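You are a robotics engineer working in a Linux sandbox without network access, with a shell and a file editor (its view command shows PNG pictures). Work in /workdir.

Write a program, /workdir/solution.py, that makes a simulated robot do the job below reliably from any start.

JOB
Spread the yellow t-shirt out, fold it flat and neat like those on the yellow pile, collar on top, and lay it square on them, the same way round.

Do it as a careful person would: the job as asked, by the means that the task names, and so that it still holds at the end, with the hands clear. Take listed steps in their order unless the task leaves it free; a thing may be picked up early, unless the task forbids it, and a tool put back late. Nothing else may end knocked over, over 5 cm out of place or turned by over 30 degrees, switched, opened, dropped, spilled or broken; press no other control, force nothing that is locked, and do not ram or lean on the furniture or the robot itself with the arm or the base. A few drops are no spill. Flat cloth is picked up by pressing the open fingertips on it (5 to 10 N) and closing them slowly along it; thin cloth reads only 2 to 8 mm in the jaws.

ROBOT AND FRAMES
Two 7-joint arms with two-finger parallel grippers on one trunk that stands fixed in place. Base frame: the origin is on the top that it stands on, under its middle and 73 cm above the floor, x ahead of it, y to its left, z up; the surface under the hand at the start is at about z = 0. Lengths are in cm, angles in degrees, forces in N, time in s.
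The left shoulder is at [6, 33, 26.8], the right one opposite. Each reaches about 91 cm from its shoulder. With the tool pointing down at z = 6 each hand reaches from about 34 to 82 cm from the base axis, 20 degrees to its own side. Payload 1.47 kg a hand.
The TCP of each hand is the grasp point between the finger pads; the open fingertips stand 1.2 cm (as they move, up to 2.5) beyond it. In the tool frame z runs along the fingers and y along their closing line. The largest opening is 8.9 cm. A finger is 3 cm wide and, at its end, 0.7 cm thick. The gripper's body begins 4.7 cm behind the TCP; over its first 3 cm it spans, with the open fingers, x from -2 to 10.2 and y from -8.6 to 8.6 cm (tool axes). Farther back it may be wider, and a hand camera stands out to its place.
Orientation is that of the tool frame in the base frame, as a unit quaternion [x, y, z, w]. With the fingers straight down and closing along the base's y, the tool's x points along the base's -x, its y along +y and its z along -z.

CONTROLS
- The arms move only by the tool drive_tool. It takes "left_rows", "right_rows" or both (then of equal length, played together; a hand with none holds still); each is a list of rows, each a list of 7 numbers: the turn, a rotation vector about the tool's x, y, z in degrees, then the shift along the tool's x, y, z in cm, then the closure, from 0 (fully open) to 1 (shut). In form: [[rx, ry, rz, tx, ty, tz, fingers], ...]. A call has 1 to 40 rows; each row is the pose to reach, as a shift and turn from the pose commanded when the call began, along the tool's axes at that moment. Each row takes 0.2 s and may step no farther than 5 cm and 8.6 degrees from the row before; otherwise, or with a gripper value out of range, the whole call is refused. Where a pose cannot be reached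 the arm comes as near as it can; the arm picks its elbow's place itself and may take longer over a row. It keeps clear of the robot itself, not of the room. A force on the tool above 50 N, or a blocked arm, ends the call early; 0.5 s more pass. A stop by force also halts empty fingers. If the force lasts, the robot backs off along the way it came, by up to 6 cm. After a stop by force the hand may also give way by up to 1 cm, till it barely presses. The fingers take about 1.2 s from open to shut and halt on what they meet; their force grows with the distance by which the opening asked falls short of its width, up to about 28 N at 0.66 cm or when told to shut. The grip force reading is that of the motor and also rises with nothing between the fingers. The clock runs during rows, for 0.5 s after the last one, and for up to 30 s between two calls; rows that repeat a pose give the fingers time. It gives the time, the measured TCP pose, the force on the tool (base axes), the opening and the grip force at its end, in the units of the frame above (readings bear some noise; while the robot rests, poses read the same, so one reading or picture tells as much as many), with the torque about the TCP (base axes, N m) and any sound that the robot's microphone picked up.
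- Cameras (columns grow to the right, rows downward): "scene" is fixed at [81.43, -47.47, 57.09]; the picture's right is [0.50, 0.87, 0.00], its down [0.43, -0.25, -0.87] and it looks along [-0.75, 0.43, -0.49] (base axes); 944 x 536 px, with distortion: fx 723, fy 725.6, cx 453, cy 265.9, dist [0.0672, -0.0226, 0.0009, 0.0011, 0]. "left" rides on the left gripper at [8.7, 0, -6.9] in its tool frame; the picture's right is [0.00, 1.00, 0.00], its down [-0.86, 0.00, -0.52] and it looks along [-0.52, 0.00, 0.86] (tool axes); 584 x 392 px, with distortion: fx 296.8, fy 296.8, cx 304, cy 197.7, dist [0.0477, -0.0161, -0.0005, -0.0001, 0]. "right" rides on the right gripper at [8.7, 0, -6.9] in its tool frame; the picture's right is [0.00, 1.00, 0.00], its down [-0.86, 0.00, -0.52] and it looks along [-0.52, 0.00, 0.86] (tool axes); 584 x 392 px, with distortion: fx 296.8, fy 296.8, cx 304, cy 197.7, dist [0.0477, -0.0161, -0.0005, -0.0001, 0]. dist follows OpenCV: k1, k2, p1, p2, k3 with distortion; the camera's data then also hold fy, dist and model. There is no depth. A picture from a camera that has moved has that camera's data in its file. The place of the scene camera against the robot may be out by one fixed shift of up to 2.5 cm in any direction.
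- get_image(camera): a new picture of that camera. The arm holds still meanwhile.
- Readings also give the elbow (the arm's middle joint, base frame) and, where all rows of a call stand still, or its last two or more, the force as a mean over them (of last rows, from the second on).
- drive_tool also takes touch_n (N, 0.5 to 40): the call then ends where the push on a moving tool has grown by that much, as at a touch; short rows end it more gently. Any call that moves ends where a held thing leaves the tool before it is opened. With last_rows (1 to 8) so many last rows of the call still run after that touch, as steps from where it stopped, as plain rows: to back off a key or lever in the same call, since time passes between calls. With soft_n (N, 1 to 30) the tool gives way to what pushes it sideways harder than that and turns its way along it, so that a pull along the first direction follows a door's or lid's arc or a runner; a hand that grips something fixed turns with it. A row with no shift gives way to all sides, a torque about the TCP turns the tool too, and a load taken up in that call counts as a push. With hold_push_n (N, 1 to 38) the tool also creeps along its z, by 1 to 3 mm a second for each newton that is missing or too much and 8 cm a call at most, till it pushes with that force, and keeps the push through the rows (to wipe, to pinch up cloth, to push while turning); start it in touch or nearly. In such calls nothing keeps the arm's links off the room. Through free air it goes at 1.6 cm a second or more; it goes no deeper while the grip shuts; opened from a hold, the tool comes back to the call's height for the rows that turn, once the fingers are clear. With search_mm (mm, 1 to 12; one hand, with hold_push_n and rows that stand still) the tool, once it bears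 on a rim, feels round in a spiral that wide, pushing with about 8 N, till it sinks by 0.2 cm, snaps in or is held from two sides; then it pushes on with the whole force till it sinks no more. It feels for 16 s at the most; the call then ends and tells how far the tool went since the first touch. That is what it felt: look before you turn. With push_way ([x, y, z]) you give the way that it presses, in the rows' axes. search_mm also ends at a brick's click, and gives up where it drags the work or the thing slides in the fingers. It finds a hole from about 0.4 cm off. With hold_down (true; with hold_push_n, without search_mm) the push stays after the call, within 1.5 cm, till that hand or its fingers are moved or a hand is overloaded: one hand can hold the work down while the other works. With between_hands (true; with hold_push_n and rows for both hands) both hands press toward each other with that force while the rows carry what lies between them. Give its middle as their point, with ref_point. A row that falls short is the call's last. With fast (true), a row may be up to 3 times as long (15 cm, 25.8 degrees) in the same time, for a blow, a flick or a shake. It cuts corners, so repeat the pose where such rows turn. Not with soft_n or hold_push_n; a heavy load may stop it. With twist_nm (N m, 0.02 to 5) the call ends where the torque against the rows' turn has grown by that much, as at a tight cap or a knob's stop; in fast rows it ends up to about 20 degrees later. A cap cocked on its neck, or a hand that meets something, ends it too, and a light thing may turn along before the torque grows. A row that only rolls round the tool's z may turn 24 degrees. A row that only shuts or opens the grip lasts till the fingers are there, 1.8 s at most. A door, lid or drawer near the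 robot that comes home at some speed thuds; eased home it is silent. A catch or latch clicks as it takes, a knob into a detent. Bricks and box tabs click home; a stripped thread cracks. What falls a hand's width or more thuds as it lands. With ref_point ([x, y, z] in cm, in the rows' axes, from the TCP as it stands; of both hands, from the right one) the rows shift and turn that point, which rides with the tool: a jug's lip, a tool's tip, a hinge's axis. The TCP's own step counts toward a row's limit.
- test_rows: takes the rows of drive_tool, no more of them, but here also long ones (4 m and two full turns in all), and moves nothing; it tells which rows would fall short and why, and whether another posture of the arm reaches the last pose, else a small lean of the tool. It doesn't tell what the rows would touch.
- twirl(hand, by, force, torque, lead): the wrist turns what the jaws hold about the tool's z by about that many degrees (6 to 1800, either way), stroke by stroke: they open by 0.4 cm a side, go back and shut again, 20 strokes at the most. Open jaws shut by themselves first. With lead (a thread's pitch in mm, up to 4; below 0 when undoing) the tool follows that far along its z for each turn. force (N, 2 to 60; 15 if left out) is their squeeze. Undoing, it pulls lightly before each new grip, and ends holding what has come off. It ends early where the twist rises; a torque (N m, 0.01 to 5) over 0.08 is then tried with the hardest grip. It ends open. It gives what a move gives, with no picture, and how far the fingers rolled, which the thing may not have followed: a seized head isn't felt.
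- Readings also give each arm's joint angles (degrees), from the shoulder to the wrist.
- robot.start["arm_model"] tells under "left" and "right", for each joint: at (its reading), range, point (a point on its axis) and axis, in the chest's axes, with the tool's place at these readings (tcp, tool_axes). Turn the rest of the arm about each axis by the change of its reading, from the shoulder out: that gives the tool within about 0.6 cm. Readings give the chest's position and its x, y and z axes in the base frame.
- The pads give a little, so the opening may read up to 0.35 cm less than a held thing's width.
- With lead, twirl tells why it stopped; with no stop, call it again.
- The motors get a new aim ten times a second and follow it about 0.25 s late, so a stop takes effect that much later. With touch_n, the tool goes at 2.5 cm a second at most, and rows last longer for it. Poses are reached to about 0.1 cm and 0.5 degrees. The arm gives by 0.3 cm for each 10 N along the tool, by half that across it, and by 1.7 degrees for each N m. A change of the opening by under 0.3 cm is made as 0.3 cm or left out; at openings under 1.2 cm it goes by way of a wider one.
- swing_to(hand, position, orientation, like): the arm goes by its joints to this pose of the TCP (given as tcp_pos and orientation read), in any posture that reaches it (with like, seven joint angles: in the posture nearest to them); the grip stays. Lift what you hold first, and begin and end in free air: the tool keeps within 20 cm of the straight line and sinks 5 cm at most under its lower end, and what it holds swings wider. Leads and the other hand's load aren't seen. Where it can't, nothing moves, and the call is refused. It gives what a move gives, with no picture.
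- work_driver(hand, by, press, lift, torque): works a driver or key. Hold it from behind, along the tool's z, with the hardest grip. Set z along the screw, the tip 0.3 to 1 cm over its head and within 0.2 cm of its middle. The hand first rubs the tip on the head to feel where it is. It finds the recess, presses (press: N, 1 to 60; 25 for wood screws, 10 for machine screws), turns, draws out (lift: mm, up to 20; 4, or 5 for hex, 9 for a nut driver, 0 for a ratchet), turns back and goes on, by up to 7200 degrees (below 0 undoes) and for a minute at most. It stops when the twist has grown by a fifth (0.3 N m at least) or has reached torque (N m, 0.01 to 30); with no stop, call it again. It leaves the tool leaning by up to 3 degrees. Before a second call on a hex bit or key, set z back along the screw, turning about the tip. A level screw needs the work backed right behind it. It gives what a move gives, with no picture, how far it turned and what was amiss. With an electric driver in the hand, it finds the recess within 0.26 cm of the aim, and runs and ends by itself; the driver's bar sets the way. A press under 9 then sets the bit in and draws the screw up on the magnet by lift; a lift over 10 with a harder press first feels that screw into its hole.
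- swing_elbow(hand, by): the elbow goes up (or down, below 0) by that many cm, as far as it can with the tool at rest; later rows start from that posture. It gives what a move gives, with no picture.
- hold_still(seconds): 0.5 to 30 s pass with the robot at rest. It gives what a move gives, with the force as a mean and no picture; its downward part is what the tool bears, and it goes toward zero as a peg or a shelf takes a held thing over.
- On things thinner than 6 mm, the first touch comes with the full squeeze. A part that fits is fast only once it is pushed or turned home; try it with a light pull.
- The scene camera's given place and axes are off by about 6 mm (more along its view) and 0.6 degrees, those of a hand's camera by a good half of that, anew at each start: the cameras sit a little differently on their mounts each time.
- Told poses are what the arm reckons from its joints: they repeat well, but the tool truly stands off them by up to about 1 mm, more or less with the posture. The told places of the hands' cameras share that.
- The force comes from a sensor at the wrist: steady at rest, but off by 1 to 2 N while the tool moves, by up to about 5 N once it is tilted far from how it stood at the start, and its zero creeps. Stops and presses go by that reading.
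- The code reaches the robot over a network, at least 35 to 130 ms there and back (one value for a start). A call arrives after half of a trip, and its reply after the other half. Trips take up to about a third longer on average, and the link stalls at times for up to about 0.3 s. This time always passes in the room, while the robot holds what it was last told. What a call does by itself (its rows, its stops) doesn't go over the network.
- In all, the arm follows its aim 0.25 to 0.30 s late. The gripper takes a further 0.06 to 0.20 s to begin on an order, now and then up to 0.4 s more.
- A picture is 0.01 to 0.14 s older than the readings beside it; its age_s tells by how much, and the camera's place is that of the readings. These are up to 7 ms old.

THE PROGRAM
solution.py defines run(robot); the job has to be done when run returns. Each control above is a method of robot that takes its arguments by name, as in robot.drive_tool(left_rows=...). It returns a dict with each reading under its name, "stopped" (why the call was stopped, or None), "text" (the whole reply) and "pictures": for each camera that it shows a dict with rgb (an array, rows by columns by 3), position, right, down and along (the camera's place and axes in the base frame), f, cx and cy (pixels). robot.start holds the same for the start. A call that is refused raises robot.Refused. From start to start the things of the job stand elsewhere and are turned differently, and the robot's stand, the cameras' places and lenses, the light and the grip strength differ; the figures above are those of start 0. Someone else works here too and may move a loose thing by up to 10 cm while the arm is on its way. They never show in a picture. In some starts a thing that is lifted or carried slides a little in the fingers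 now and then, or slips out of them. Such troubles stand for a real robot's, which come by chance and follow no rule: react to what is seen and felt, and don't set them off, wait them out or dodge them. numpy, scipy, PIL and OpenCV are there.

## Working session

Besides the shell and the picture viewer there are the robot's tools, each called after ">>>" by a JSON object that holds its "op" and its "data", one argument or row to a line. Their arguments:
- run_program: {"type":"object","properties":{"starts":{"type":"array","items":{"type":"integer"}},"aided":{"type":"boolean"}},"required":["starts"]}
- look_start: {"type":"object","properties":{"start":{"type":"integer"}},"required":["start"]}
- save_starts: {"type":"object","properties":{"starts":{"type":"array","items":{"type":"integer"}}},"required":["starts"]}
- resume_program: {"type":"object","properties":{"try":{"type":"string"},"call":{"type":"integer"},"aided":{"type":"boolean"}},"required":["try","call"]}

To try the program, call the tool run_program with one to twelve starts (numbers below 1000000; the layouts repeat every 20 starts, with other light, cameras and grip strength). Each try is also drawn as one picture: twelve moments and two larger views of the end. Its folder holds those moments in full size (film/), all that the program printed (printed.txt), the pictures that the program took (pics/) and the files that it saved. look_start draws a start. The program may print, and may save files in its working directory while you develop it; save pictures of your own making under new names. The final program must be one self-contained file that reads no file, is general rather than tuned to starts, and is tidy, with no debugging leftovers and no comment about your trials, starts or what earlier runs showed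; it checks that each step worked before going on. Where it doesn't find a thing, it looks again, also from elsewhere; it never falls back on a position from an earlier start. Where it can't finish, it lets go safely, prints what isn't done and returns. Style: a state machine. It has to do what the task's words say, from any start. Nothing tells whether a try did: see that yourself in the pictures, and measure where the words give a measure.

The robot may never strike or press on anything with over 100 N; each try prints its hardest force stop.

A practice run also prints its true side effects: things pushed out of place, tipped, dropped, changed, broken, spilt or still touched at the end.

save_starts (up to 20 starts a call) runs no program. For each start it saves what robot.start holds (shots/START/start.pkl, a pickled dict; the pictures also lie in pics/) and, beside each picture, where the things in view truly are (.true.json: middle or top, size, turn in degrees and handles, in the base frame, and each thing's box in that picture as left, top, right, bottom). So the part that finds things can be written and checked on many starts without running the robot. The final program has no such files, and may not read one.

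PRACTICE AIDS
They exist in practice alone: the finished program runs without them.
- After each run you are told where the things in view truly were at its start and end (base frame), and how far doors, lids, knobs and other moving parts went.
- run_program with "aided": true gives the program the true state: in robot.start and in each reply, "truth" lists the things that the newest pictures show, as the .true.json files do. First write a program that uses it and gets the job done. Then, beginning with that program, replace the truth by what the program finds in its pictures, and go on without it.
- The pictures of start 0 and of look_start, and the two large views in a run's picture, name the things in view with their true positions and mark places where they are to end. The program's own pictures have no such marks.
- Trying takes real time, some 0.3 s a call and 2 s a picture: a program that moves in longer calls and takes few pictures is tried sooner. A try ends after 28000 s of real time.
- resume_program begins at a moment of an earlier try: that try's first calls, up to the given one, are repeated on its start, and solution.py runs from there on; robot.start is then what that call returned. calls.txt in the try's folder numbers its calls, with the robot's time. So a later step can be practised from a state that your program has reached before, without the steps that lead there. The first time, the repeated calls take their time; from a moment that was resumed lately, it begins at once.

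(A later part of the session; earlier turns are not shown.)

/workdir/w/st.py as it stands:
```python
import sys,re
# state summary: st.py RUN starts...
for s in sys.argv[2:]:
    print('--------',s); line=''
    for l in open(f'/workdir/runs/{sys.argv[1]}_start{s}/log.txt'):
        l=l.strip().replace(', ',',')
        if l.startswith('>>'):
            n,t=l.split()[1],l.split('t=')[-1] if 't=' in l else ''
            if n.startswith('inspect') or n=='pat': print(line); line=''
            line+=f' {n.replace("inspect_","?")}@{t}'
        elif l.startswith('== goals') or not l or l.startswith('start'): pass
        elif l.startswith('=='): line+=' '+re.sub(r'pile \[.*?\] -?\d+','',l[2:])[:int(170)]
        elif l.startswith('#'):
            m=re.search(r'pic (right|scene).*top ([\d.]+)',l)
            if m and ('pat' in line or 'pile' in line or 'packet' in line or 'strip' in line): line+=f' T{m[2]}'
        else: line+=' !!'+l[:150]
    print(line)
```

>>> {"op": "run_program", "data": {
  "starts": [22,25,26,30,36,38,39,21,24,28,33,32],
  "aided": true
}}

```text
start 22: the program ran to its end; ended at 682 s after 276 calls; force stops 0; side effects: none; picture: runs/026_start22/film.png
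truly, at the start (base frame, cm): yellow t-shirt middle [34.2, -12.3, 2.8], its own corners (two of the hem, then the upper outer ends) [[30.3, -15.7, 0.2], [31.8, -9.7, 0.2], [27.8, -8.0, 1.0], [36.2, -18.9, 0.1]], the middle of its top edge [39.9, -9.8, 1.5], 20% lying open; candle tin lid middle [38.0, -44.0, 0.7], turned -90.0 degrees; gift candle tin middle [47.0, -44.0, 2.3], turned -90.0 degrees; gift candle middle [56.0, -44.0, 1.8], turned -90.0 degrees; leaf cloth middle [28.4, -61.2, 2.1], its own corners [[18.5, -60.0, 1.0], [27.3, -57.9, 0.1], [43.9, -54.9, 1.0], [28.4, -72.2, 0.2]], 28% lying open; folded yellow t-shirt middle [28.4, 24.1, 3.1], turned -69.0 degrees; folded yellow t-shirt middle [28.7, 23.4, 1.0], turned -72.0 degrees; pink gift tray middle [58.0, -62.5, 1.5], turned -90.0 degrees
truly, at the end (base frame, cm): yellow t-shirt middle [40.5, -6.6, 0.5], its own corners (two of the hem, then the upper outer ends) [[34.0, -32.0, 0.6], [58.1, -23.1, 0.2], [60.6, 7.9, 0.3], [21.2, -1.0, 1.7]], the middle of its top edge [35.8, 11.6, 0.2], 90% lying open

start 25: the program ran to its end; ended at 669 s after 225 calls; force stops 0; side effects: none; picture: runs/026_start25/film.png
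truly, at the start (base frame, cm): yellow t-shirt middle [36.3, -20.3, 2.8], its own corners (two of the hem, then the upper outer ends) [[32.6, -23.9, 0.2], [33.8, -17.9, 0.2], [29.7, -16.4, 1.0], [38.7, -26.8, 0.1]], the middle of its top edge [41.9, -17.5, 1.5], 20% lying open; candle tin lid middle [38.0, -44.0, 0.7], turned -90.0 degrees; gift candle tin middle [47.0, -44.0, 2.3], turned -90.0 degrees; leaf cloth middle [28.4, -61.2, 2.1], its own corners [[18.5, -60.0, 1.0], [27.3, -57.9, 0.1], [43.9, -54.9, 1.0], [28.4, -72.2, 0.2]], 28% lying open; gift candle middle [56.0, -44.0, 1.8], turned -90.0 degrees
truly, at the end (base frame, cm): yellow t-shirt middle [51.9, -10.5, 1.2], its own corners (two of the hem, then the upper outer ends) [[58.6, -15.8, 0.1], [59.2, -37.3, 0.3], [42.8, -6.9, 2.5], [39.5, 9.9, 0.5]], the middle of its top edge [62.3, 3.8, 1.9], 47% lying open

start 26: the program ran to its end; ended at 665 s after 258 calls; force stops 0; side effects: none; picture: runs/026_start26/film.png
truly, at the start (base frame, cm): yellow t-shirt middle [31.7, -18.8, 2.8], its own corners (two of the hem, then the upper outer ends) [[27.5, -21.8, 0.2], [29.5, -16.0, 0.2], [25.7, -14.0, 1.0], [33.1, -25.5, 0.1]], the middle of its top edge [37.6, -16.8, 1.6], 20% lying open; gift candle tin middle [47.0, -44.0, 2.3], turned -90.0 degrees; candle tin lid middle [38.0, -44.0, 0.7], turned -90.0 degrees; leaf cloth middle [28.4, -61.2, 2.1], its own corners [[18.5, -60.0, 1.0], [27.3, -57.9, 0.1], [43.9, -54.9, 1.0], [28.4, -72.2, 0.2]], 28% lying open; gift candle middle [56.0, -44.0, 1.8], turned -90.0 degrees; pink gift tray middle [58.0, -62.5, 1.5], turned -90.0 degrees; folded yellow t-shirt middle [29.6, 24.0, 3.1], turned -101.0 degrees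; folded yellow t-shirt middle [29.3, 22.8, 1.0], turned -103.0 degrees
truly, at the end (base frame, cm): yellow t-shirt middle [40.2, -11.9, 0.7], its own corners (two of the hem, then the upper outer ends) [[56.9, -26.6, 0.2], [33.0, -34.9, 0.7], [15.5, -2.7, 1.2], [62.2, -4.0, 0.1]], the middle of its top edge [40.1, 4.5, 0.2], 83% lying open

start 30: the program ran to its end; ended at 380 s after 162 calls; force stops 0; side effects: none; picture: runs/026_start30/film.png
truly, at the start (base frame, cm): yellow t-shirt middle [30.6, -6.9, 2.8], its own corners (two of the hem, then the upper outer ends) [[26.5, -10.1, 0.2], [28.3, -4.2, 0.2], [24.4, -2.3, 1.0], [32.3, -13.6, 0.1]], the middle of its top edge [36.4, -4.7, 1.5], 20% lying open; gift candle tin middle [47.0, -39.0, 2.3], turned -90.0 degrees; candle tin lid middle [38.0, -39.0, 0.7], turned -90.0 degrees; gift candle middle [56.0, -39.0, 1.8], turned -90.0 degrees; leaf cloth middle [28.4, -56.2, 2.1], its own corners [[18.5, -55.0, 1.0], [27.3, -52.9, 0.1], [43.9, -49.9, 1.0], [28.4, -67.2, 0.2]], 28% lying open; pink gift tray middle [58.0, -57.5, 1.5], turned -90.0 degrees; folded yellow t-shirt middle [29.5, 23.6, 3.1], turned -74.0 degrees; folded yellow t-shirt middle [29.7, 23.3, 1.0], turned -77.0 degrees
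truly, at the end (base frame, cm): yellow t-shirt middle [29.5, 24.7, 5.3], its own corners (two of the hem, then the upper outer ends) [[38.8, 29.6, 5.2], [40.9, 23.4, 4.8], [28.7, 26.3, 4.7], [32.3, 20.6, 6.0]], the middle of its top edge [39.7, 27.8, 5.5], 27% lying open; leaf cloth middle [28.4, -56.2, 2.1], its own corners [[18.5, -55.0, 1.0], [27.3, -52.9, 0.1], [43.9, -49.9, 1.0], [28.4, -67.2, 0.2]], 28% lying open; candle tin lid middle [38.0, -39.0, 0.7], turned -90.0 degrees; gift candle tin middle [47.0, -39.0, 2.3], turned -90.0 degrees; pink gift tray middle [58.0, -57.5, 1.5], turned -90.0 degrees

start 36: the program ran to its end; ended at 682 s after 259 calls; force stops 0; side effects: none; picture: runs/026_start36/film.png
truly, at the start (base frame, cm): yellow t-shirt middle [32.1, -12.8, 2.8], its own corners (two of the hem, then the upper outer ends) [[28.0, -15.9, 0.2], [29.8, -10.1, 0.2], [26.0, -8.1, 1.0], [33.7, -19.5, 0.1]], the middle of its top edge [37.9, -10.7, 1.6], 20% lying open; candle tin lid middle [38.0, -44.0, 0.7], turned -90.0 degrees; gift candle tin middle [47.0, -44.0, 2.3], turned -90.0 degrees; folded yellow t-shirt middle [28.2, 20.3, 3.1], turned -72.0 degrees; gift candle middle [56.0, -44.0, 1.8], turned -90.0 degrees; folded yellow t-shirt middle [28.5, 19.9, 1.0], turned -75.0 degrees
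truly, at the end (base frame, cm): yellow t-shirt middle [42.7, -12.8, 0.4], its own corners (two of the hem, then the upper outer ends) [[54.1, -29.4, 0.2], [32.7, -37.0, 1.3], [17.4, -7.2, 0.7], [64.8, 0.4, 0.1]], the middle of its top edge [39.8, 5.9, 0.2], 90% lying open

start 38: the program ran to its end; ended at 676 s after 243 calls; force stops 0; side effects: none; picture: runs/026_start38/film.png
truly, at the start (base frame, cm): yellow t-shirt middle [31.3, -16.0, 2.8], its own corners (two of the hem, then the upper outer ends) [[27.1, -19.0, 0.2], [29.1, -13.2, 0.2], [25.3, -11.2, 1.0], [32.7, -22.7, 0.1]], the middle of its top edge [37.2, -14.0, 1.5], 20% lying open; candle tin lid middle [38.0, -44.0, 0.7], turned -90.0 degrees; gift candle tin middle [47.0, -44.0, 2.3], turned -90.0 degrees; leaf cloth middle [28.4, -61.2, 2.1], its own corners [[18.4, -60.0, 1.0], [27.3, -57.9, 0.1], [43.9, -54.9, 1.0], [28.4, -72.2, 0.2]], 28% lying open; folded yellow t-shirt middle [31.3, 21.9, 3.1], turned -83.0 degrees; gift candle middle [56.0, -44.0, 1.8], turned -90.0 degrees; folded yellow t-shirt middle [31.5, 21.5, 1.0], turned -86.0 degrees; pink gift tray middle [58.0, -62.5, 1.5], turned -90.0 degrees
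truly, at the end (base frame, cm): yellow t-shirt middle [42.1, -11.7, 0.6], its own corners (two of the hem, then the upper outer ends) [[32.9, -36.0, 0.4], [53.2, -27.2, 0.2], [58.8, -1.6, 0.1], [17.2, -6.2, 0.9]], the middle of its top edge [40.1, 4.1, 0.2], 84% lying open

start 39: the program ran to its end; ended at 378 s after 158 calls; force stops 0; side effects: none; picture: runs/026_start39/film.png
truly, at the start (base frame, cm): yellow t-shirt middle [27.3, -16.5, 2.8], its own corners (two of the hem, then the upper outer ends) [[22.9, -19.1, 0.2], [25.4, -13.5, 0.2], [21.8, -11.1, 1.0], [28.2, -23.3, 0.1]], the middle of its top edge [33.4, -15.0, 1.5], 20% lying open; candle tin lid middle [38.0, -44.0, 0.7], turned -90.0 degrees; folded yellow t-shirt middle [28.5, 20.3, 3.1], turned -80.0 degrees; gift candle tin middle [47.0, -44.0, 2.3], turned -90.0 degrees; leaf cloth middle [28.4, -61.2, 2.1], its own corners [[18.4, -60.0, 1.0], [27.3, -57.9, 0.1], [43.9, -54.9, 1.0], [28.4, -72.2, 0.2]], 28% lying open; folded yellow t-shirt middle [28.7, 20.1, 1.0], turned -83.0 degrees; gift candle middle [56.0, -44.0, 1.8], turned -90.0 degrees; pink gift tray middle [58.0, -62.5, 1.5], turned -90.0 degrees
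truly, at the end (base frame, cm): yellow t-shirt middle [27.5, 19.7, 5.3], its own corners (two of the hem, then the upper outer ends) [[36.4, 25.2, 5.2], [37.6, 18.8, 4.8], [26.7, 24.8, 5.0], [28.6, 15.2, 5.4]], the middle of its top edge [38.5, 22.5, 4.8], 27% lying open; candle tin lid middle [38.0, -44.0, 0.7], turned -90.0 degrees; leaf cloth middle [28.4, -61.2, 2.1], its own corners [[18.4, -60.0, 1.0], [27.3, -57.9, 0.1], [43.9, -54.9, 1.0], [28.4, -72.2, 0.2]], 28% lying open; gift candle tin middle [47.0, -44.0, 2.3], turned -90.0 degrees

start 21: the program ran to its end; ended at 360 s after 161 calls; force stops 0; side effects: none; picture: runs/026_start21/film.png
truly, at the start (base frame, cm): yellow t-shirt middle [32.7, -11.2, 2.8], its own corners (two of the hem, then the upper outer ends) [[29.2, -15.0, 0.2], [30.1, -8.9, 0.2], [25.9, -7.7, 1.0], [35.5, -17.6, 0.1]], the middle of its top edge [38.1, -8.1, 1.5], 20% lying open; candle tin lid middle [33.0, -39.0, 0.7], turned -90.0 degrees; gift candle tin middle [42.0, -39.0, 2.3], turned -90.0 degrees; folded yellow t-shirt middle [27.1, 23.4, 3.1], turned -83.0 degrees; gift candle middle [51.0, -39.0, 1.8], turned -90.0 degrees; folded yellow t-shirt middle [27.3, 23.0, 1.0], turned -85.0 degrees; leaf cloth middle [23.4, -56.2, 2.1], its own corners [[13.5, -55.0, 1.0], [22.3, -52.9, 0.1], [38.9, -49.9, 1.0], [23.4, -67.2, 0.2]], 28% lying open
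truly, at the end (base frame, cm): yellow t-shirt middle [26.4, 23.5, 5.4], its own corners (two of the hem, then the upper outer ends) [[36.4, 26.7, 5.9], [37.5, 22.0, 4.6], [26.4, 24.1, 4.6], [27.7, 17.0, 5.5]], the middle of its top edge [36.9, 26.3, 6.3], 26% lying open; leaf cloth middle [23.4, -56.2, 2.1], its own corners [[13.5, -55.0, 1.0], [22.3, -52.9, 0.1], [38.9, -49.9, 1.0], [23.4, -67.2, 0.2]], 28% lying open; gift candle tin middle [42.0, -39.0, 2.3], turned -90.0 degrees; candle tin lid middle [33.0, -39.0, 0.7], turned -90.0 degrees; gift candle middle [51.0, -39.0, 1.8], turned -90.0 degrees; pink gift tray middle [53.0, -57.5, 1.5], turned -90.0 degrees

start 24: the program ran to its end; ended at 376 s after 169 calls; force stops 0; side effects: none; picture: runs/026_start24/film.png
truly, at the start (base frame, cm): yellow t-shirt middle [27.0, -12.8, 2.8], its own corners (two of the hem, then the upper outer ends) [[23.3, -16.4, 0.2], [24.5, -10.4, 0.2], [20.4, -9.0, 1.0], [29.5, -19.3, 0.1]], the middle of its top edge [32.5, -10.0, 1.5], 20% lying open; gift candle tin middle [37.0, -44.0, 2.3], turned -90.0 degrees; gift candle middle [46.0, -44.0, 1.8], turned -90.0 degrees; candle tin lid middle [28.0, -44.0, 0.7], turned -90.0 degrees; pink gift tray middle [48.0, -62.5, 1.5], turned -90.0 degrees; leaf cloth middle [18.4, -61.2, 2.1], its own corners [[8.5, -60.0, 1.0], [17.3, -57.9, 0.1], [33.9, -54.9, 1.0], [18.4, -72.2, 0.2]], 28% lying open; folded yellow t-shirt middle [22.7, 15.5, 3.1], turned -101.0 degrees; folded yellow t-shirt middle [22.3, 14.4, 1.0], turned -104.0 degrees
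truly, at the end (base frame, cm): yellow t-shirt middle [21.8, 16.7, 5.2], its own corners (two of the hem, then the upper outer ends) [[31.5, 16.8, 5.2], [31.1, 11.7, 4.9], [24.6, 20.7, 5.1], [21.5, 17.4, 5.1]], the middle of its top edge [32.6, 14.8, 4.9], 28% lying open; gift candle tin middle [37.0, -44.0, 2.3], turned -90.0 degrees; gift candle middle [46.0, -44.0, 1.8], turned -90.0 degrees; candle tin lid middle [28.0, -44.0, 0.7], turned -90.0 degrees; pink gift tray middle [48.0, -62.5, 1.5], turned -90.0 degrees; leaf cloth middle [18.4, -61.2, 2.1], its own corners [[8.5, -60.0, 1.0], [17.3, -57.9, 0.1], [33.9, -54.9, 1.0], [18.4, -72.2, 0.2]], 28% lying open

start 28: the program ran to its end; ended at 670 s after 277 calls; force stops 0; side effects: none; picture: runs/026_start28/film.png
truly, at the start (base frame, cm): yellow t-shirt middle [33.3, -17.4, 2.8], its own corners (two of the hem, then the upper outer ends) [[29.4, -20.8, 0.2], [30.9, -14.8, 0.2], [26.9, -13.2, 1.0], [35.4, -24.0, 0.1]], the middle of its top edge [39.0, -14.9, 1.5], 20% lying open; candle tin lid middle [38.0, -44.0, 0.7], turned -90.0 degrees; gift candle tin middle [47.0, -44.0, 2.3], turned -90.0 degrees; leaf cloth middle [28.4, -61.2, 2.1], its own corners [[18.5, -60.0, 1.0], [27.3, -57.9, 0.1], [43.9, -54.9, 1.0], [28.4, -72.2, 0.2]], 28% lying open; folded yellow t-shirt middle [29.9, 16.5, 3.1], turned -105.0 degrees; gift candle middle [56.0, -44.0, 1.8], turned -90.0 degrees; folded yellow t-shirt middle [29.5, 15.6, 1.0], turned -107.0 degrees; pink gift tray middle [58.0, -62.5, 1.5], turned -90.0 degrees
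truly, at the end (base frame, cm): yellow t-shirt middle [28.0, 16.0, 6.2], its own corners (two of the hem, then the upper outer ends) [[27.6, 25.6, 5.3], [37.6, 9.6, 5.0], [29.4, 21.0, 6.5], [25.7, 13.5, 7.5]], the middle of its top edge [39.8, 16.2, 4.3], 25% lying open

start 33: the program ran to its end; ended at 455 s after 193 calls; force stops 0; side effects: none; picture: runs/026_start33/film.png
truly, at the start (base frame, cm): yellow t-shirt middle [29.7, -20.8, 2.8], its own corners (two of the hem, then the upper outer ends) [[25.5, -23.8, 0.2], [27.5, -18.0, 0.2], [23.6, -16.0, 1.0], [31.2, -27.5, 0.1]], the middle of its top edge [35.5, -18.7, 1.5], 20% lying open; leaf cloth middle [28.4, -61.2, 2.1], its own corners [[18.5, -60.0, 1.0], [27.3, -57.9, 0.1], [43.9, -54.9, 1.0], [28.4, -72.2, 0.2]], 28% lying open; candle tin lid middle [38.0, -44.0, 0.7], turned -90.0 degrees; folded yellow t-shirt middle [32.8, 19.3, 3.1], turned -79.0 degrees; folded yellow t-shirt middle [33.0, 19.1, 1.0], turned -82.0 degrees; gift candle tin middle [47.0, -44.0, 2.3], turned -90.0 degrees; gift candle middle [56.0, -44.0, 1.8], turned -90.0 degrees; pink gift tray middle [58.0, -62.5, 1.5], turned -90.0 degrees
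truly, at the end (base frame, cm): yellow t-shirt middle [31.4, 19.9, 5.3], its own corners (two of the hem, then the upper outer ends) [[39.9, 25.0, 5.0], [42.2, 16.1, 4.4], [31.8, 23.5, 5.0], [31.7, 16.0, 5.4]], the middle of its top edge [43.2, 22.0, 4.3], 27% lying open; candle tin lid middle [38.0, -44.0, 0.7], turned -90.0 degrees; leaf cloth middle [28.4, -61.2, 2.1], its own corners [[18.5, -60.0, 1.0], [27.3, -57.9, 0.1], [43.9, -54.9, 1.0], [28.4, -72.2, 0.2]], 28% lying open; gift candle tin middle [47.0, -44.0, 2.3], turned -90.0 degrees; gift candle middle [56.0, -44.0, 1.8], turned -90.0 degrees; pink gift tray middle [58.0, -62.5, 1.5], turned -90.0 degrees

start 32: the program ran to its end; ended at 461 s after 187 calls; force stops 0; side effects: none; picture: runs/026_start32/film.png
truly, at the start (base frame, cm): yellow t-shirt middle [30.8, -11.5, 2.8], its own corners (two of the hem, then the upper outer ends) [[26.6, -14.4, 0.2], [28.8, -8.6, 0.2], [25.0, -6.5, 1.0], [32.1, -18.2, 0.1]], the middle of its top edge [36.8, -9.6, 1.5], 20% lying open; gift candle tin middle [47.0, -44.0, 2.3], turned -90.0 degrees; gift candle middle [56.0, -44.0, 1.8], turned -90.0 degrees; candle tin lid middle [38.0, -44.0, 0.7], turned -90.0 degrees; pink gift tray middle [58.0, -62.5, 1.5], turned -90.0 degrees; leaf cloth middle [28.4, -61.2, 2.1], its own corners [[18.5, -60.0, 1.0], [27.3, -57.9, 0.1], [43.9, -54.9, 1.0], [28.4, -72.2, 0.2]], 28% lying open
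truly, at the end (base frame, cm): yellow t-shirt middle [29.4, 24.9, 5.3], its own corners (two of the hem, then the upper outer ends) [[38.7, 28.3, 5.1], [41.0, 22.3, 5.2], [30.5, 24.4, 4.6], [29.6, 19.2, 5.9]], the middle of its top edge [39.3, 28.5, 5.2], 26% lying open; candle tin lid middle [38.0, -44.0, 0.7], turned -90.0 degrees; leaf cloth middle [28.4, -61.2, 2.1], its own corners [[18.5, -60.0, 1.0], [27.3, -57.9, 0.1], [43.9, -54.9, 1.0], [28.4, -72.2, 0.2]], 28% lying open; gift candle tin middle [47.0, -44.0, 2.3], turned -90.0 degrees
```

```bash
cd /workdir; python3 w/st.py 026 30 39 21 24 33 32 | cut -c1-230
```

```text
-------- 30

 ?spread@0  area 0.22  draw_out@5 trail_out@23 trail_out@47 lay_diagonal@69
 ?spread@86  area 0.74  !!fit [56.7 -4.9] 141 share 0.59 up False miss [[0.7,1.3],[2.7,19.8]] [0.82,0.36] ok False take_edge@92 lay_out@119
 ?spread@134  area 1.0  !!fit [43.  -7.2] 101 share 0.72 up False miss [[1.0,0.5],[2.9,2.3]] [0.8,0.64] ok True take_edge@137 lay_out@157
 ?spread@172  area 0.94  !!fit [ 45.3 -11. ] 92 share 0.64 up True miss [[0.9,0.9],[0.8,4.6]] [0.75,0.54] ok True take_edge@175 lay_out@195
 ?spread@212  area 1.02  !!fit [42.3 -9.3] 98 share 0.92 up False miss [[0.3,0.4],[0.7,0.5]] [0.95,0.89] ok True fold_sides@215
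 ?strip@253 T2.3  fit [42.2 -9.5] 95 share 0.94 excess [1.0625,0.0,0.0,0.0] lack [0.0625,0.0,0.0] w [18.7 18.7 19.2 18.7]  turn_strip@256
 ?strip@273 T2.3  fit [40.1 -4.8] 171 share 0.98 excess [0.0,0.0,0.0,0.0] lack [0.0,0.0,0.0] w [18.6 18.8 19.3 18.9]  fold_in_half@279
 ?packet@307 T3.9  fit [50.6 -6.6] -8 share 0.76 excess [0.9375,0.0,0.0,0.0] lack [0.0,0.0,0.0] w [19.4 19.6 18.4]  stack@312 pat_flat@348
 ?pile@376  square True (array([1.1,0.7]),-4) T7.6  fit [31.1 25.6] 14 share 0.55 excess [15.75,4.1875,0.0,0.0] lack [0.0,0.0,0.0] w [19.5 20.  20.2]  !!Done: the folded t-shirt lies on the pile.
-------- 39

 ?spread@0  area 0.21  draw_out@6 trail_out@27 trail_out@57 lay_diagonal@78
 ?spread@94  area 0.69  !!fit [58.4 -3.8] 141 share 0.57 up False miss [[0.8,1.9],[0.6,20.8]] [0.79,0.36] ok False take_edge@98 lay_out@125
 ?spread@141  area 0.95  !!fit [ 43.7 -11.7] 104 share 0.75 up False miss [[0.2,0.3],[0.5,3.8]] [0.9,0.61] ok True take_edge@143 lay_out@161
 ?spread@176  area 0.97  !!fit [ 43.7 -13.7] 100 share 0.86 up True miss [[0.3,1.3],[1.3,3.3]] [0.91,0.8] ok True take_edge@179 lay_out@203
 ?spread@218  area 0.98  !!fit [ 43.8 -12.1] 102 share 0.93 up False miss [[0.4,0.6],[1.2,1.2]] [0.94,0.92] ok True fold_sides@220
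 ?strip@255 T3.1  fit [ 43.5 -12.4] 103 share 0.92 excess [0.0,0.0,0.0,0.0] lack [0.125,0.0,0.0] w [16.6 17.4 18.2 17.6]  turn_strip@257
 ?strip@273 T3.1  fit [40.4 -7.4] 171 share 0.94 excess [0.0,0.0,0.0,0.0] lack [0.0,0.0,0.0] w [16.9 17.5 18.6 18.1]  fold_in_half@280
 ?packet@305 T3.9  fit [51.3 -9.1] -11 share 0.95 excess [0.125,0.0,0.0,0.0] lack [0.0,0.0,0.0] w [18.2 18.4 18.2]  stack@309 pat_flat@341
 ?pile@373  square True (array([ 0.3,-0.4]),1) T7.3  fit [29.1 20. ] 11 share 0.79 excess [0.0,0.0,0.0,0.0] lack [0.0,0.0,0.0] w [18.8 19.  18.7]  !!Done: the folded t-shirt lies on the pile.
-------- 21

 ?spread@0  area 0.21  draw_out@3 trail_out@22 trail_out@45 lay_diagonal@62
 ?spread@79  area 0.73  !!fit [50.4 -8.5] 129 share 0.51 up False miss [[0.8,2.8],[3.2,18.8]] [0.79,0.23] ok False take_edge@84 lay_out@107
 ?spread@122  area 0.94  !!fit [41.2 -9.5] 101 share 0.72 up False miss [[0.4,1.7],[0.2,4.6]] [0.9,0.55] ok True take_edge@124 lay_out@151
 ?spread@166  area 0.98  !!fit [41.3 -9.8] 100 share 0.9 up True miss [[0.2,2.1],[1.6,2.0]] [0.9,0.9] ok True take_edge@168 lay_out@187
 ?spread@203  area 0.97  !!fit [39.8 -8.8] 103 share 0.89 up False miss [[0.8,1.0],[3.4,1.4]] [0.95,0.82] ok True fold_sides@205
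 ?strip@240 T2.6  fit [39.2 -9.5] 103 share 0.87 excess [0.0,0.0,0.0,0.0] lack [0.0,0.0,0.0] w [17.4 16.8 17.6 17.4]  turn_strip@242
 ?strip@258 T2.4  fit [40.3 -5.1] 171 share 0.94 excess [0.0,0.0,0.0,0.0] lack [0.0,0.0,0.0] w [17.3 17.  17.8 17.6]  fold_in_half@266
 ?packet@289 T4.0  fit [50.4 -7. ] -9 share 0.88 excess [1.3125,0.0,0.0,0.0] lack [0.0,0.0,0.0] w [17.4 17.9 17.9]  stack@295 pat_flat@327
 ?pile@351  square True (array([-0. , 0.1]),-3) T8.0  fit [27.1 23.6] 5 share 0.87 excess [1.0625,0.0,0.0,0.0] lack [0.0,0.0,0.0] w [17.7 18.2 18. ]  !!Done: the folded t-shirt lies on the pile.
-------- 24

 ?spread@0  area 0.21  draw_out@5 trail_out@22 trail_out@48 lay_diagonal@69
 ?spread@85  area 0.71  !!fit [ 48.1 -13.3] 134 share 0.5 up False miss [[2.0,1.5],[4.9,19.2]] [0.75,0.25] ok False take_edge@91 lay_out@114
 ?spread@128  area 0.97  !!fit [ 38.8 -14.8] 104 share 0.71 up False miss [[0.2,0.2],[1.2,3.4]] [0.84,0.57] ok True take_edge@133 lay_out@156
 ?spread@171  area 0.98  !!fit [ 39.4 -16.5] 100 share 0.82 up True miss [[0.4,1.2],[1.9,1.3]] [0.8,0.84] ok True take_edge@174 lay_out@193
 ?spread@206  area 0.94  !!fit [ 38.8 -15.9] 105 share 0.7 up False miss [[2.3,1.4],[3.8,1.6]] [0.67,0.72] ok True fold_sides@210
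 ?strip@247 T3.7  fit [ 39.7 -15.5] 101 share 0.94 excess [0.0,0.0,0.0,0.0] lack [0.0,0.0,0.0] w [18.  18.2 18.8 18.2]  turn_strip@249
 ?strip@264 T3.7  fit [38.4 -9.2] 171 share 0.89 excess [0.0,0.0,0.0,0.0] lack [0.625,0.0,0.0] w [18.3 18.4 19.2 18.6]  fold_in_half@271
 ?packet@294 T4.6  fit [ 49.3 -11.2] -8 share 0.82 excess [0.125,0.0,0.0,0.0] lack [0.0,0.0,0.0] w [19.3 19.1 18.8]  stack@299 pat_flat@340
 ?pile@371  square True (array([-0.9, 0.6]),-2) T7.4  fit [22.4 16.3] -11 share 0.68 excess [3.8125,0.0,0.0,0.0] lack [0.0,0.0,0.0] w [19.2 19.7 19.6]  !!Done: the folded t-shirt lies on the pile.
-------- 33

 ?spread@0  area 0.21  draw_out@6 trail_out@28 trail_out@55 lay_diagonal@73
 ?spread@88  area 0.36  draw_out@90 trail_out@104 lay_diagonal@121
 ?spread@137  area 0.39  !!fit [68.4 -7.5] 84 share 0.34 up False miss [[1.3,1.1],[30.3,18.4]] [0.68,0.0] ok False take_edge@140 lay_out@162
 ?spread@177  area 0.97  !!fit [ 45.2 -13.5] 102 share 0.83 up True miss [[0.4,0.8],[0.2,5.0]] [0.92,0.75] ok True take_edge@179 lay_out@198
 ?spread@213  area 0.96  !!fit [ 43.6 -13.8] 101 share 0.68 up False miss [[0.9,2.1],[3.4,2.3]] [0.71,0.66] ok True take_edge@216 lay_out@238
 ?spread@254  area 0.95  !!fit [ 41.8 -13.7] 105 share 0.68 up True miss [[2.4,1.3],[1.7,3.1]] [0.8,0.55] ok True take_edge@257 lay_out@276
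 ?spread@291  area 0.97  !!fit [ 43.4 -14.2] 101 share 0.8 up False miss [[0.8,1.3],[4.0,1.4]] [0.94,0.66] ok True fold_sides@293
 ?strip@330 T3.3  fit [ 44.9 -13.7] 96 share 0.97 excess [0.0,0.0,0.0,0.0] lack [0.0,0.0,0.0] w [17.3 18.  18.  18. ]  turn_strip@332
 ?strip@349 T3.2  fit [41.2 -8.1] 171 share 0.96 excess [0.0,0.0,0.0,0.0] lack [0.1875,0.0,0.0] w [17.6 18.4 19.3 18.6]  fold_in_half@357
 ?packet@382 T4.0  fit [ 52.5 -10.2] -10 share 0.78 excess [0.0625,0.0,0.0,0.0] lack [0.1875,0.0,0.0] w [18.9 19.  17.9]  stack@386 pat_flat@422
 ?pile@452  square True (array([-0.1, 0.5]),-2) T7.6  fit [32.8 19.9] 9 share 0.8 excess [0.8125,0.0,0.0,0.0] lack [0.0,0.0,0.0] w [18.8 19.4 18.6]  !!Done: the folded t-shirt lies on the pile.
-------- 32

 ?spread@0  area 0.21  draw_out@5 trail_out@25 trail_out@56 lay_diagonal@78
 ?spread@95  area 0.65  !!fit [57.5 -8.6] 133 share 0.48 up False miss [[1.1,2.7],[3.1,21.6]] [0.66,0.31] ok False take_edge@100 lay_out@127
 ?spread@141  area 0.92  !!fit [ 43.2 -11. ] 96 share 0.65 up False miss [[0.9,2.2],[1.0,4.0]] [0.82,0.48] ok True take_edge@144 lay_out@165
 ?spread@181  area 0.93  !!fit [ 41.8 -10.9] 94 share 0.64 up True miss [[0.3,3.2],[1.4,2.8]] [0.61,0.67] ok True take_edge@184 lay_out@204
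 ?spread@219  area 0.86  !!fit [40.5 -8.4] 99 share 0.51 up False miss [[2.2,1.6],[3.5,3.0]] [0.71,0.3] ok False take_edge@222 lay_out@238
 ?spread@254  area 0.96  !!fit [40.3 -9.6] 104 share 0.9 up True miss [[2.3,1.9],[1.4,1.1]] [0.85,0.95] ok True take_edge@256 lay_out@277
 ?spread@292  area 0.94  !!fit [41.2 -8.4] 98 share 0.68 up False miss [[1.4,1.5],[4.8,1.9]] [0.87,0.49] ok True fold_sides@295
 ?strip@336 T2.8  fit [40.6 -9.5] 97 share 0.94 excess [0.0,0.0,0.0,0.0] lack [0.0,0.0,0.0] w [17.5 17.6 17.6 17.1]  turn_strip@338
 ?strip@357 T2.8  fit [39.1 -4.6] 172 share 0.95 excess [0.0,0.0,0.0,0.0] lack [0.0,0.0,0.0] w [17.3 17.6 17.8 17.1]  fold_in_half@363
 ?packet@388 T4.6  fit [49.2 -6.5] -11 share 0.92 excess [0.375,0.0,0.0,0.0] lack [0.0,0.0,0.0] w [18.2 18.3 17.4]  stack@393 pat_flat@426
 ?pile@456  square True (array([-0.2,-0.1]),-1) T7.6  fit [30.2 24.4] 12 share 0.99 excess [0.0,0.0,0.0,0.0] lack [0.0,0.0,0.0] w [18.3 18.3 18.1]  !!Done: the folded t-shirt lies on the pile.
```

```bash
cd /workdir; python3 w/st.py 026 22 25 26 36 38 28 | cut -c1-230
```

```text
-------- 22

 ?spread@0  area 0.21  draw_out@4 trail_out@24 trail_out@48 lay_diagonal@68
 ?spread@86  area 0.71  !!fit [56.5 -7.9] 134 share 0.48 up False miss [[1.0,2.5],[1.9,19.9]] [0.63,0.33] ok False take_edge@90 lay_out@111
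 ?spread@125  area 0.89  !!fit [ 43.8 -11.2] 93 share 0.53 up False miss [[0.5,3.0],[1.4,7.0]] [0.63,0.44] ok False take_edge@127 lay_out@151
 ?spread@167  area 0.95  !!fit [ 43.1 -12. ] 97 share 0.72 up True miss [[0.6,3.3],[2.8,2.0]] [0.72,0.71] ok True take_edge@169 lay_out@188
 ?spread@205  area 0.94  !!fit [41.5 -8.8] 98 share 0.7 up False miss [[1.4,2.5],[1.2,4.3]] [0.8,0.6] ok True take_edge@208 lay_out@230
 ?spread@246  area 0.99  !!fit [43.3 -8.5] 99 share 0.85 up True miss [[1.6,0.7],[1.3,0.8]] [0.77,0.93] ok True take_edge@248 lay_out@266
 ?spread@281  area 0.98  !!fit [42.8 -9.2] 98 share 0.9 up False miss [[0.3,1.4],[0.9,1.8]] [0.97,0.83] ok True fold_sides@283
 ?strip@323 T3.2  fit [42.4 -9.5] 99 share 0.94 excess [0.0,0.0,0.0,0.0] lack [0.0,0.0,0.0] w [17.1 17.3 17.9 17.8]  turn_strip@326
 ?strip@344 T3.1  fit [39.6 -5.2] 172 share 0.94 excess [0.0,0.0,0.0,0.0] lack [0.0,0.0,0.0] w [17.3 17.4 17.8 17.8]  fold_in_half@352
 ?packet@377 T4.1  fit [50.9 -7.3] -9 share 0.99 excess [0.25,0.0,0.0,0.0] lack [0.0,0.0,0.0] w [17.8 18.4 17.4]  stack@382 pat_flat@417
 ?pile@445  square False (array([-0.3, 0.2]),-1) T7.6 T7.6  square False (array([-0.3, 0.2]),-1) T7.6 !!Setback: the t-shirt does not lie square on the pile  fit [27.9 24.2] 20 share 0.78 excess [3.9375,1.25,0.0625,0.0] lack [0.0,
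 ?spread@529  area 0.53  !!fit [64.  -5.2] 113 share 0.37 up True miss [[2.7,4.7],[14.7,22.9]] [0.6,0.15] ok False take_edge@534 lay_out@555
 ?spread@570  area 0.85  !!fit [ 40.8 -10.8] 89 share 0.47 up True miss [[0.9,5.0],[2.4,8.8]] [0.59,0.36] ok False take_edge@573 lay_out@598
 ?spread@613  area 0.94  !!fit [ 43.2 -11.1] 94 share 0.66 up False miss [[1.0,3.4],[4.0,3.7]] [0.7,0.62] ok True take_edge@616 lay_out@637
 ?spread@654  area 0.94  !!fit [39.9 -7.8] 105 share 0.73 up True miss [[4.1,0.9],[1.6,3.2]] [0.79,0.67] ok True take_edge@656 give_up@677 !!Not done: the t-shirt is not spread out.
-------- 25

 ?spread@0  area 0.22  draw_out@6 trail_out@24 trail_out@55 lay_diagonal@78
 ?spread@95  area 0.67  !!fit [57.2 -3.1] 144 share 0.53 up False miss [[0.9,2.3],[0.3,21.4]] [0.74,0.33] ok False take_edge@101 lay_out@125
 ?spread@140  area 0.97  !!fit [ 43.2 -10.4] 97 share 0.74 up False miss [[0.5,0.7],[1.8,3.6]] [0.89,0.6] ok True take_edge@142 lay_out@161
 ?spread@176  area 0.91  !!fit [ 43.4 -11.4] 95 share 0.66 up True miss [[0.2,1.4],[4.3,5.1]] [0.77,0.55] ok True take_edge@178 lay_out@196
 ?spread@213  area 0.71  !!fit [43.  -8.8] 24 share 0.32 up False miss [[13.4,0.7],[8.2,1.3]] [0.18,0.46] ok False take_edge@216 take_tips@216 lay_out@244
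 ?spread@257  area 0.46  !!fit [43.2 -6.7] 23 share 0.27 up False miss [[17.7,0.3],[15.2,1.5]] [0.29,0.25] ok False take_edge@260 take_tips@260 lay_out@290
 ?spread@307  area 0.71  !!fit [43.6 -5.5] 28 share 0.38 up True miss [[15.9,0.8],[7.5,1.5]] [0.43,0.33] ok False draw_out@310 trail_out@330 lay_diagonal@352
 ?spread@369  area 0.65  !!fit [58.6 -5.2] -141 share 0.44 up True miss [[2.3,22.7],[1.2,3.8]] [0.31,0.57] ok False take_edge@371 take_tips@371 lay_out@400 !!Setback: a move was cut short: stopped in row 8 (left hand): the held th
 ?spread@471  area 0.49  !!fit [61.8 -9.3] -68 share 0.29 up False miss [[25.5,4.5],[11.1,1.2]] [0.11,0.47] ok False take_edge@475 take_tips@475 lay_out@506
 ?spread@523  area 0.39  !!fit [40.2 -7.3] 101 share 0.29 up False miss [[2.8,1.0],[25.5,2.3]] [0.43,0.16] ok False take_edge@528 take_tips@528 lay_out@559
 ?spread@574  area 0.45  !!fit [ 36.1 -16.6] -16 share 0.21 up False miss [[0.6,6.5],[15.7,18.3]] [0.4,0.02] ok False take_edge@579 take_tips@579 draw_out@579 trail_out@613 trail_out@642 give_up@664 !!Not done: the t-shirt is not 
-------- 26

 ?spread@0  area 0.21  draw_out@6 trail_out@23 trail_out@53 lay_diagonal@76
 ?spread@94  area 0.66  !!fit [59.9 -3.4] 146 share 0.53 up False miss [[0.7,3.3],[0.5,21.8]] [0.74,0.33] ok False take_edge@99 lay_out@129
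 ?spread@144  area 0.96  !!fit [ 43.5 -11. ] 99 share 0.79 up False miss [[0.3,0.8],[1.2,2.7]] [0.89,0.69] ok True take_edge@146 lay_out@166
 ?spread@181  area 0.98  !!fit [ 45.  -12.1] 97 share 0.89 up True miss [[0.6,0.8],[0.5,2.6]] [0.91,0.86] ok True take_edge@184 lay_out@204
 ?spread@218  area 0.96  !!fit [ 44.  -12.6] 97 share 0.83 up False miss [[0.5,1.0],[3.4,0.6]] [0.94,0.71] ok True fold_sides@220
 ?strip@258 T3.2  fit [ 44.3 -13. ] 98 share 0.96 excess [0.0,0.0,0.0,0.0] lack [0.0,0.0,0.0] w [18.4 18.4 18.6 17.6]  turn_strip@260
 ?strip@275 T3.1  fit [40.3 -5.6] 171 share 0.98 excess [0.0,0.0,0.0,0.0] lack [0.0,0.0,0.0] w [18.6 18.6 19.  18.1]  fold_in_half@281
 ?packet@309 T3.8  fit [51.6 -7.8] -10 share 0.79 excess [0.6875,0.0,0.0,0.0] lack [0.0,0.0,0.0] w [19.1 19.1 18.2]  stack@315 pat_flat@350
 ?pile@380  square False (array([-0.2, 1.4]),-1) T7.9 T7.9  square False (array([-0.1, 1.4]),-1) T7.9 !!Setback: the t-shirt does not lie square on the pile  fit [30.4 25.6] -11 share 0.68 excess [43.3125,26.5,15.1875,6.125] lack 
 ?spread@475  area 0.4  !!fit [64.2 -2.1] 129 share 0.24 up False miss [[10.7,2.3],[10.8,24.3]] [0.3,0.18] ok False take_edge@481 take_tips@481 lay_out@516
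 ?spread@531  area 0.43  !!fit [ 41.9 -10.9] 91 share 0.22 up False miss [[3.2,3.8],[21.0,0.5]] [0.18,0.26] ok False take_edge@536 take_tips@536 lay_out@567
 ?spread@582  area 0.73  !!fit [44.  -8.2] 100 share 0.42 up False miss [[1.9,0.4],[3.1,1.5]] [0.55,0.29] ok False take_edge@584 lay_out@605
 ?spread@621  area 0.86  !!fit [ 43.2 -12.4] 96 share 0.5 up True miss [[0.5,2.7],[3.8,4.8]] [0.44,0.56] ok False take_edge@623 lay_out@644 give_up@661 !!Not done: the t-shirt is not spread out.
-------- 36

 ?spread@0  area 0.21  draw_out@4 trail_out@22 trail_out@45 lay_diagonal@63
 ?spread@82  area 0.66  !!fit [59.4 -3.1] 147 share 0.59 up False miss [[1.0,2.4],[0.4,21.6]] [0.76,0.41] ok False take_edge@86 lay_out@110
 ?spread@126  area 0.92  !!fit [ 42.4 -14.7] 100 share 0.68 up False miss [[0.4,1.2],[0.5,6.1]] [0.83,0.54] ok True take_edge@128 lay_out@152
 ?spread@165  area 0.89  !!fit [ 41.5 -15.9] 97 share 0.53 up True miss [[0.5,3.2],[4.6,6.7]] [0.51,0.56] ok False take_edge@168 lay_out@188
 ?spread@204  area 0.83  !!fit [ 37.6 -18.6] 92 share 0.46 up False miss [[4.3,8.2],[1.6,8.3]] [0.45,0.47] ok False take_edge@207 lay_out@230
 ?spread@248  area 0.9  !!fit [ 42.2 -13.7] 103 share 0.58 up True miss [[0.4,3.0],[3.3,6.3]] [0.62,0.54] ok True take_edge@251 lay_out@270
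 ?spread@287  area 0.88  !!fit [ 37.6 -18.7] 91 share 0.53 up False miss [[3.1,8.3],[0.6,8.0]] [0.51,0.55] ok False take_edge@289 lay_out@312
 ?spread@330  area 0.91  !!fit [ 41.7 -14.9] 101 share 0.6 up True miss [[0.5,2.9],[3.7,6.3]] [0.7,0.51] ok True take_edge@334 lay_out@354
 ?spread@370  area 0.84  !!fit [ 37.3 -19.4] 91 share 0.41 up False miss [[3.8,10.5],[2.0,8.0]] [0.38,0.45] ok False take_edge@373 !!Setback: the right hand holds no cloth recover@406
 ?spread@409  area 0.85  !!fit [ 37.3 -19.4] 91 share 0.42 up False miss [[4.0,10.3],[2.4,7.6]] [0.38,0.46] ok False take_edge@414 lay_out@433
 ?spread@449  area 0.92  !!fit [ 39.5 -17.6] 97 share 0.61 up False miss [[1.4,6.7],[1.1,7.6]] [0.61,0.61] ok True take_edge@453 lay_out@478
 ?spread@495  area 0.91  !!fit [ 41.4 -15.2] 100 share 0.58 up True miss [[0.5,2.0],[2.3,5.4]] [0.7,0.46] ok True take_edge@497 lay_out@515
 ?spread@531  area 0.92  !!fit [ 39.1 -16.1] 94 share 0.61 up False miss [[1.1,6.7],[1.2,7.1]] [0.6,0.62] ok True draw_out@533 trail_out@552 trail_out@576 lay_diagonal@594
 ?spread@611  area 0.58  !!fit [61.4 -6.5] 131 share 0.44 up False miss [[1.6,0.7],[7.8,24.2]] [0.72,0.16] ok False take_edge@614 lay_out@634
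 ?spread@649  area 0.92  !!fit [ 42.6 -14.3] 101 share 0.66 up False miss [[0.6,1.8],[1.6,6.0]] [0.76,0.55] ok True take_edge@651 give_up@674 !!Not done: the t-shirt is not spread out.
-------- 38

 ?spread@0  area 0.21  draw_out@6 trail_out@26 trail_out@55 lay_diagonal@78
 ?spread@96  area 0.66  !!fit [60.  -6.2] 144 share 0.53 up False miss [[1.1,2.1],[1.7,21.9]] [0.75,0.32] ok False take_edge@102 lay_out@130
 ?spread@145  area 0.92  !!fit [ 42.5 -12.3] 103 share 0.67 up False miss [[0.7,1.4],[1.1,7.0]] [0.82,0.53] ok True take_edge@148 lay_out@169
 ?spread@186  area 0.94  !!fit [ 42.2 -13. ] 102 share 0.74 up False miss [[0.6,0.9],[0.5,5.7]] [0.87,0.6] ok True take_edge@190 lay_out@209
 ?spread@224  area 0.92  !!fit [ 42.3 -13.4] 101 share 0.63 up True miss [[0.4,2.3],[3.0,4.6]] [0.67,0.59] ok True take_edge@227 lay_out@246
 ?spread@263  area 0.77  !!fit [ 40.  -12.3] -46 share 0.36 up False miss [[5.9,11.6],[1.9,1.1]] [0.22,0.49] ok False take_edge@265 lay_out@290
 ?spread@309  area 0.9  !!fit [ 42.6 -13.6] -132 share 0.59 up False miss [[2.2,3.7],[1.3,5.7]] [0.66,0.52] ok False take_edge@322 lay_out@342
 ?spread@358  area 0.83  !!fit [ 43.9 -12.6] 22 share 0.53 up True miss [[13.5,2.5],[0.3,5.2]] [0.36,0.71] ok False draw_out@361 trail_out@378 lay_diagonal@400
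 ?spread@418  area 0.57  !!fit [60.8 -3.4] 61 share 0.36 up True miss [[10.1,1.1],[23.4,1.1]] [0.53,0.2] ok False take_edge@420 take_tips@420 lay_out@453
 ?spread@469  area 0.73  !!fit [42.1 -6.9] 24 share 0.34 up True miss [[15.6,3.8],[5.6,2.5]] [0.17,0.51] ok False take_edge@471 lay_out@493
 ?spread@509  area 0.8  !!fit [ 33.8 -15.1] 125 share 0.33 up True miss [[12.7,6.0],[2.9,3.1]] [0.1,0.56] ok False take_edge@515 lay_out@537
 ?spread@554  area 0.95  !!fit [ 43.2 -12.8] 103 share 0.76 up False miss [[0.2,1.8],[1.0,4.6]] [0.86,0.67] ok True take_edge@556 lay_out@576
 ?spread@592  area 0.91  !!fit [ 42.4 -14.6] 100 share 0.58 up True miss [[0.3,2.8],[4.3,6.1]] [0.64,0.52] ok True take_edge@596 lay_out@616
 ?spread@633  area 0.89  !!fit [ 38.6 -14.7] 100 share 0.49 up False miss [[4.2,6.0],[0.8,7.8]] [0.43,0.56] ok False take_edge@636 lay_out@655 give_up@672 !!Not done: the t-shirt is not spread out.
-------- 28

 ?spread@0  area 0.21  draw_out@4 trail_out@27 trail_out@54 lay_diagonal@77
 ?spread@94  area 0.64  !!fit [61.1 -5.9] 135 share 0.52 up False miss [[1.1,1.4],[7.3,22.2]] [0.79,0.24] ok False take_edge@99 lay_out@123
 ?spread@137  area 0.96  !!fit [ 41.4 -16. ] 100 share 0.79 up False miss [[0.8,0.3],[1.1,3.0]] [0.85,0.74] ok True take_edge@139 lay_out@158
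 ?spread@173  area 0.97  !!fit [ 40.6 -18.1] 94 share 0.76 up True miss [[0.2,2.3],[0.7,2.4]] [0.78,0.74] ok True take_edge@176 lay_out@194
 ?spread@209  area 0.91  !!fit [ 41.9 -17. ] 99 share 0.6 up False miss [[0.6,1.0],[1.8,2.3]] [0.71,0.49] ok True take_edge@214 lay_out@234
 ?spread@249  area 0.92  !!fit [ 41.3 -16.9] 98 share 0.73 up True miss [[0.7,1.9],[5.7,3.4]] [0.87,0.59] ok True take_edge@253 lay_out@273
 ?spread@287  area 0.91  !!fit [ 37.2 -17. ] 103 share 0.61 up False miss [[5.4,2.9],[1.0,1.6]] [0.26,0.95] ok True take_edge@291 lay_out@308
 ?spread@322  area 0.91  !!fit [ 40. -18.] 93 share 0.62 up True miss [[0.9,3.4],[1.9,4.8]] [0.59,0.66] ok True take_edge@325 lay_out@346
 ?spread@363  area 0.93  !!fit [ 39.5 -18.2] 92 share 0.68 up False miss [[0.8,4.9],[2.4,2.8]] [0.63,0.74] ok True take_edge@368 lay_out@386
 ?spread@402  area 0.95  !!fit [ 39.7 -16.7] 99 share 0.77 up True miss [[0.5,2.1],[0.1,3.2]] [0.8,0.74] ok True take_edge@406 lay_out@424
 ?spread@439  area 0.88  !!fit [ 40.9 -18.8] 93 share 0.59 up False miss [[0.6,2.9],[6.3,7.1]] [0.64,0.54] ok False take_edge@442 lay_out@462
 ?spread@479  area 0.92  !!fit [ 42.1 -18. ] 93 share 0.63 up False miss [[0.2,2.9],[2.0,6.1]] [0.63,0.62] ok False take_edge@484 lay_out@504
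 ?spread@518  area 0.95  !!fit [ 40.9 -17.9] 94 share 0.72 up False miss [[0.5,2.6],[1.0,4.9]] [0.71,0.74] ok True fold_sides@522
 ?strip@557 T3.7  fit [ 40.5 -17.9] 93 share 0.93 excess [0.0,0.0,0.0,0.0] lack [1.9375,0.0,0.0] w [18.  18.4 18.4 16.9]  turn_strip@562
 ?strip@581 T3.6  fit [42.5 -9.4] 171 share 0.88 excess [0.0,0.0,0.0,0.0] lack [3.4375,0.0625,0.0] w [17.9 18.3 18.7 17.5]  fold_in_half@588
 ?packet@610 T4.4  fit [ 53.1 -11.4] -9 share 0.79 excess [0.0625,0.0,0.0,0.0] lack [0.0,0.0,0.0] w [18.8 18.9 18.1]  draw_near@614
 ?packet@629 T3.7  fit [ 47.2 -10.6] -8 share 0.89 excess [0.375,0.0,0.0,0.0] lack [0.0,0.0,0.0] w [19.1 18.8 18.1]  stack@634 give_up@665 !!Not done: the t-shirt does not lie square on the pile.
```

```bash
cd /workdir/w; W=470 python3 sq.py 026 4 36:1,2,3,4,5,6,9,10 25:1,2,3,4
```

```text
(no output)
```

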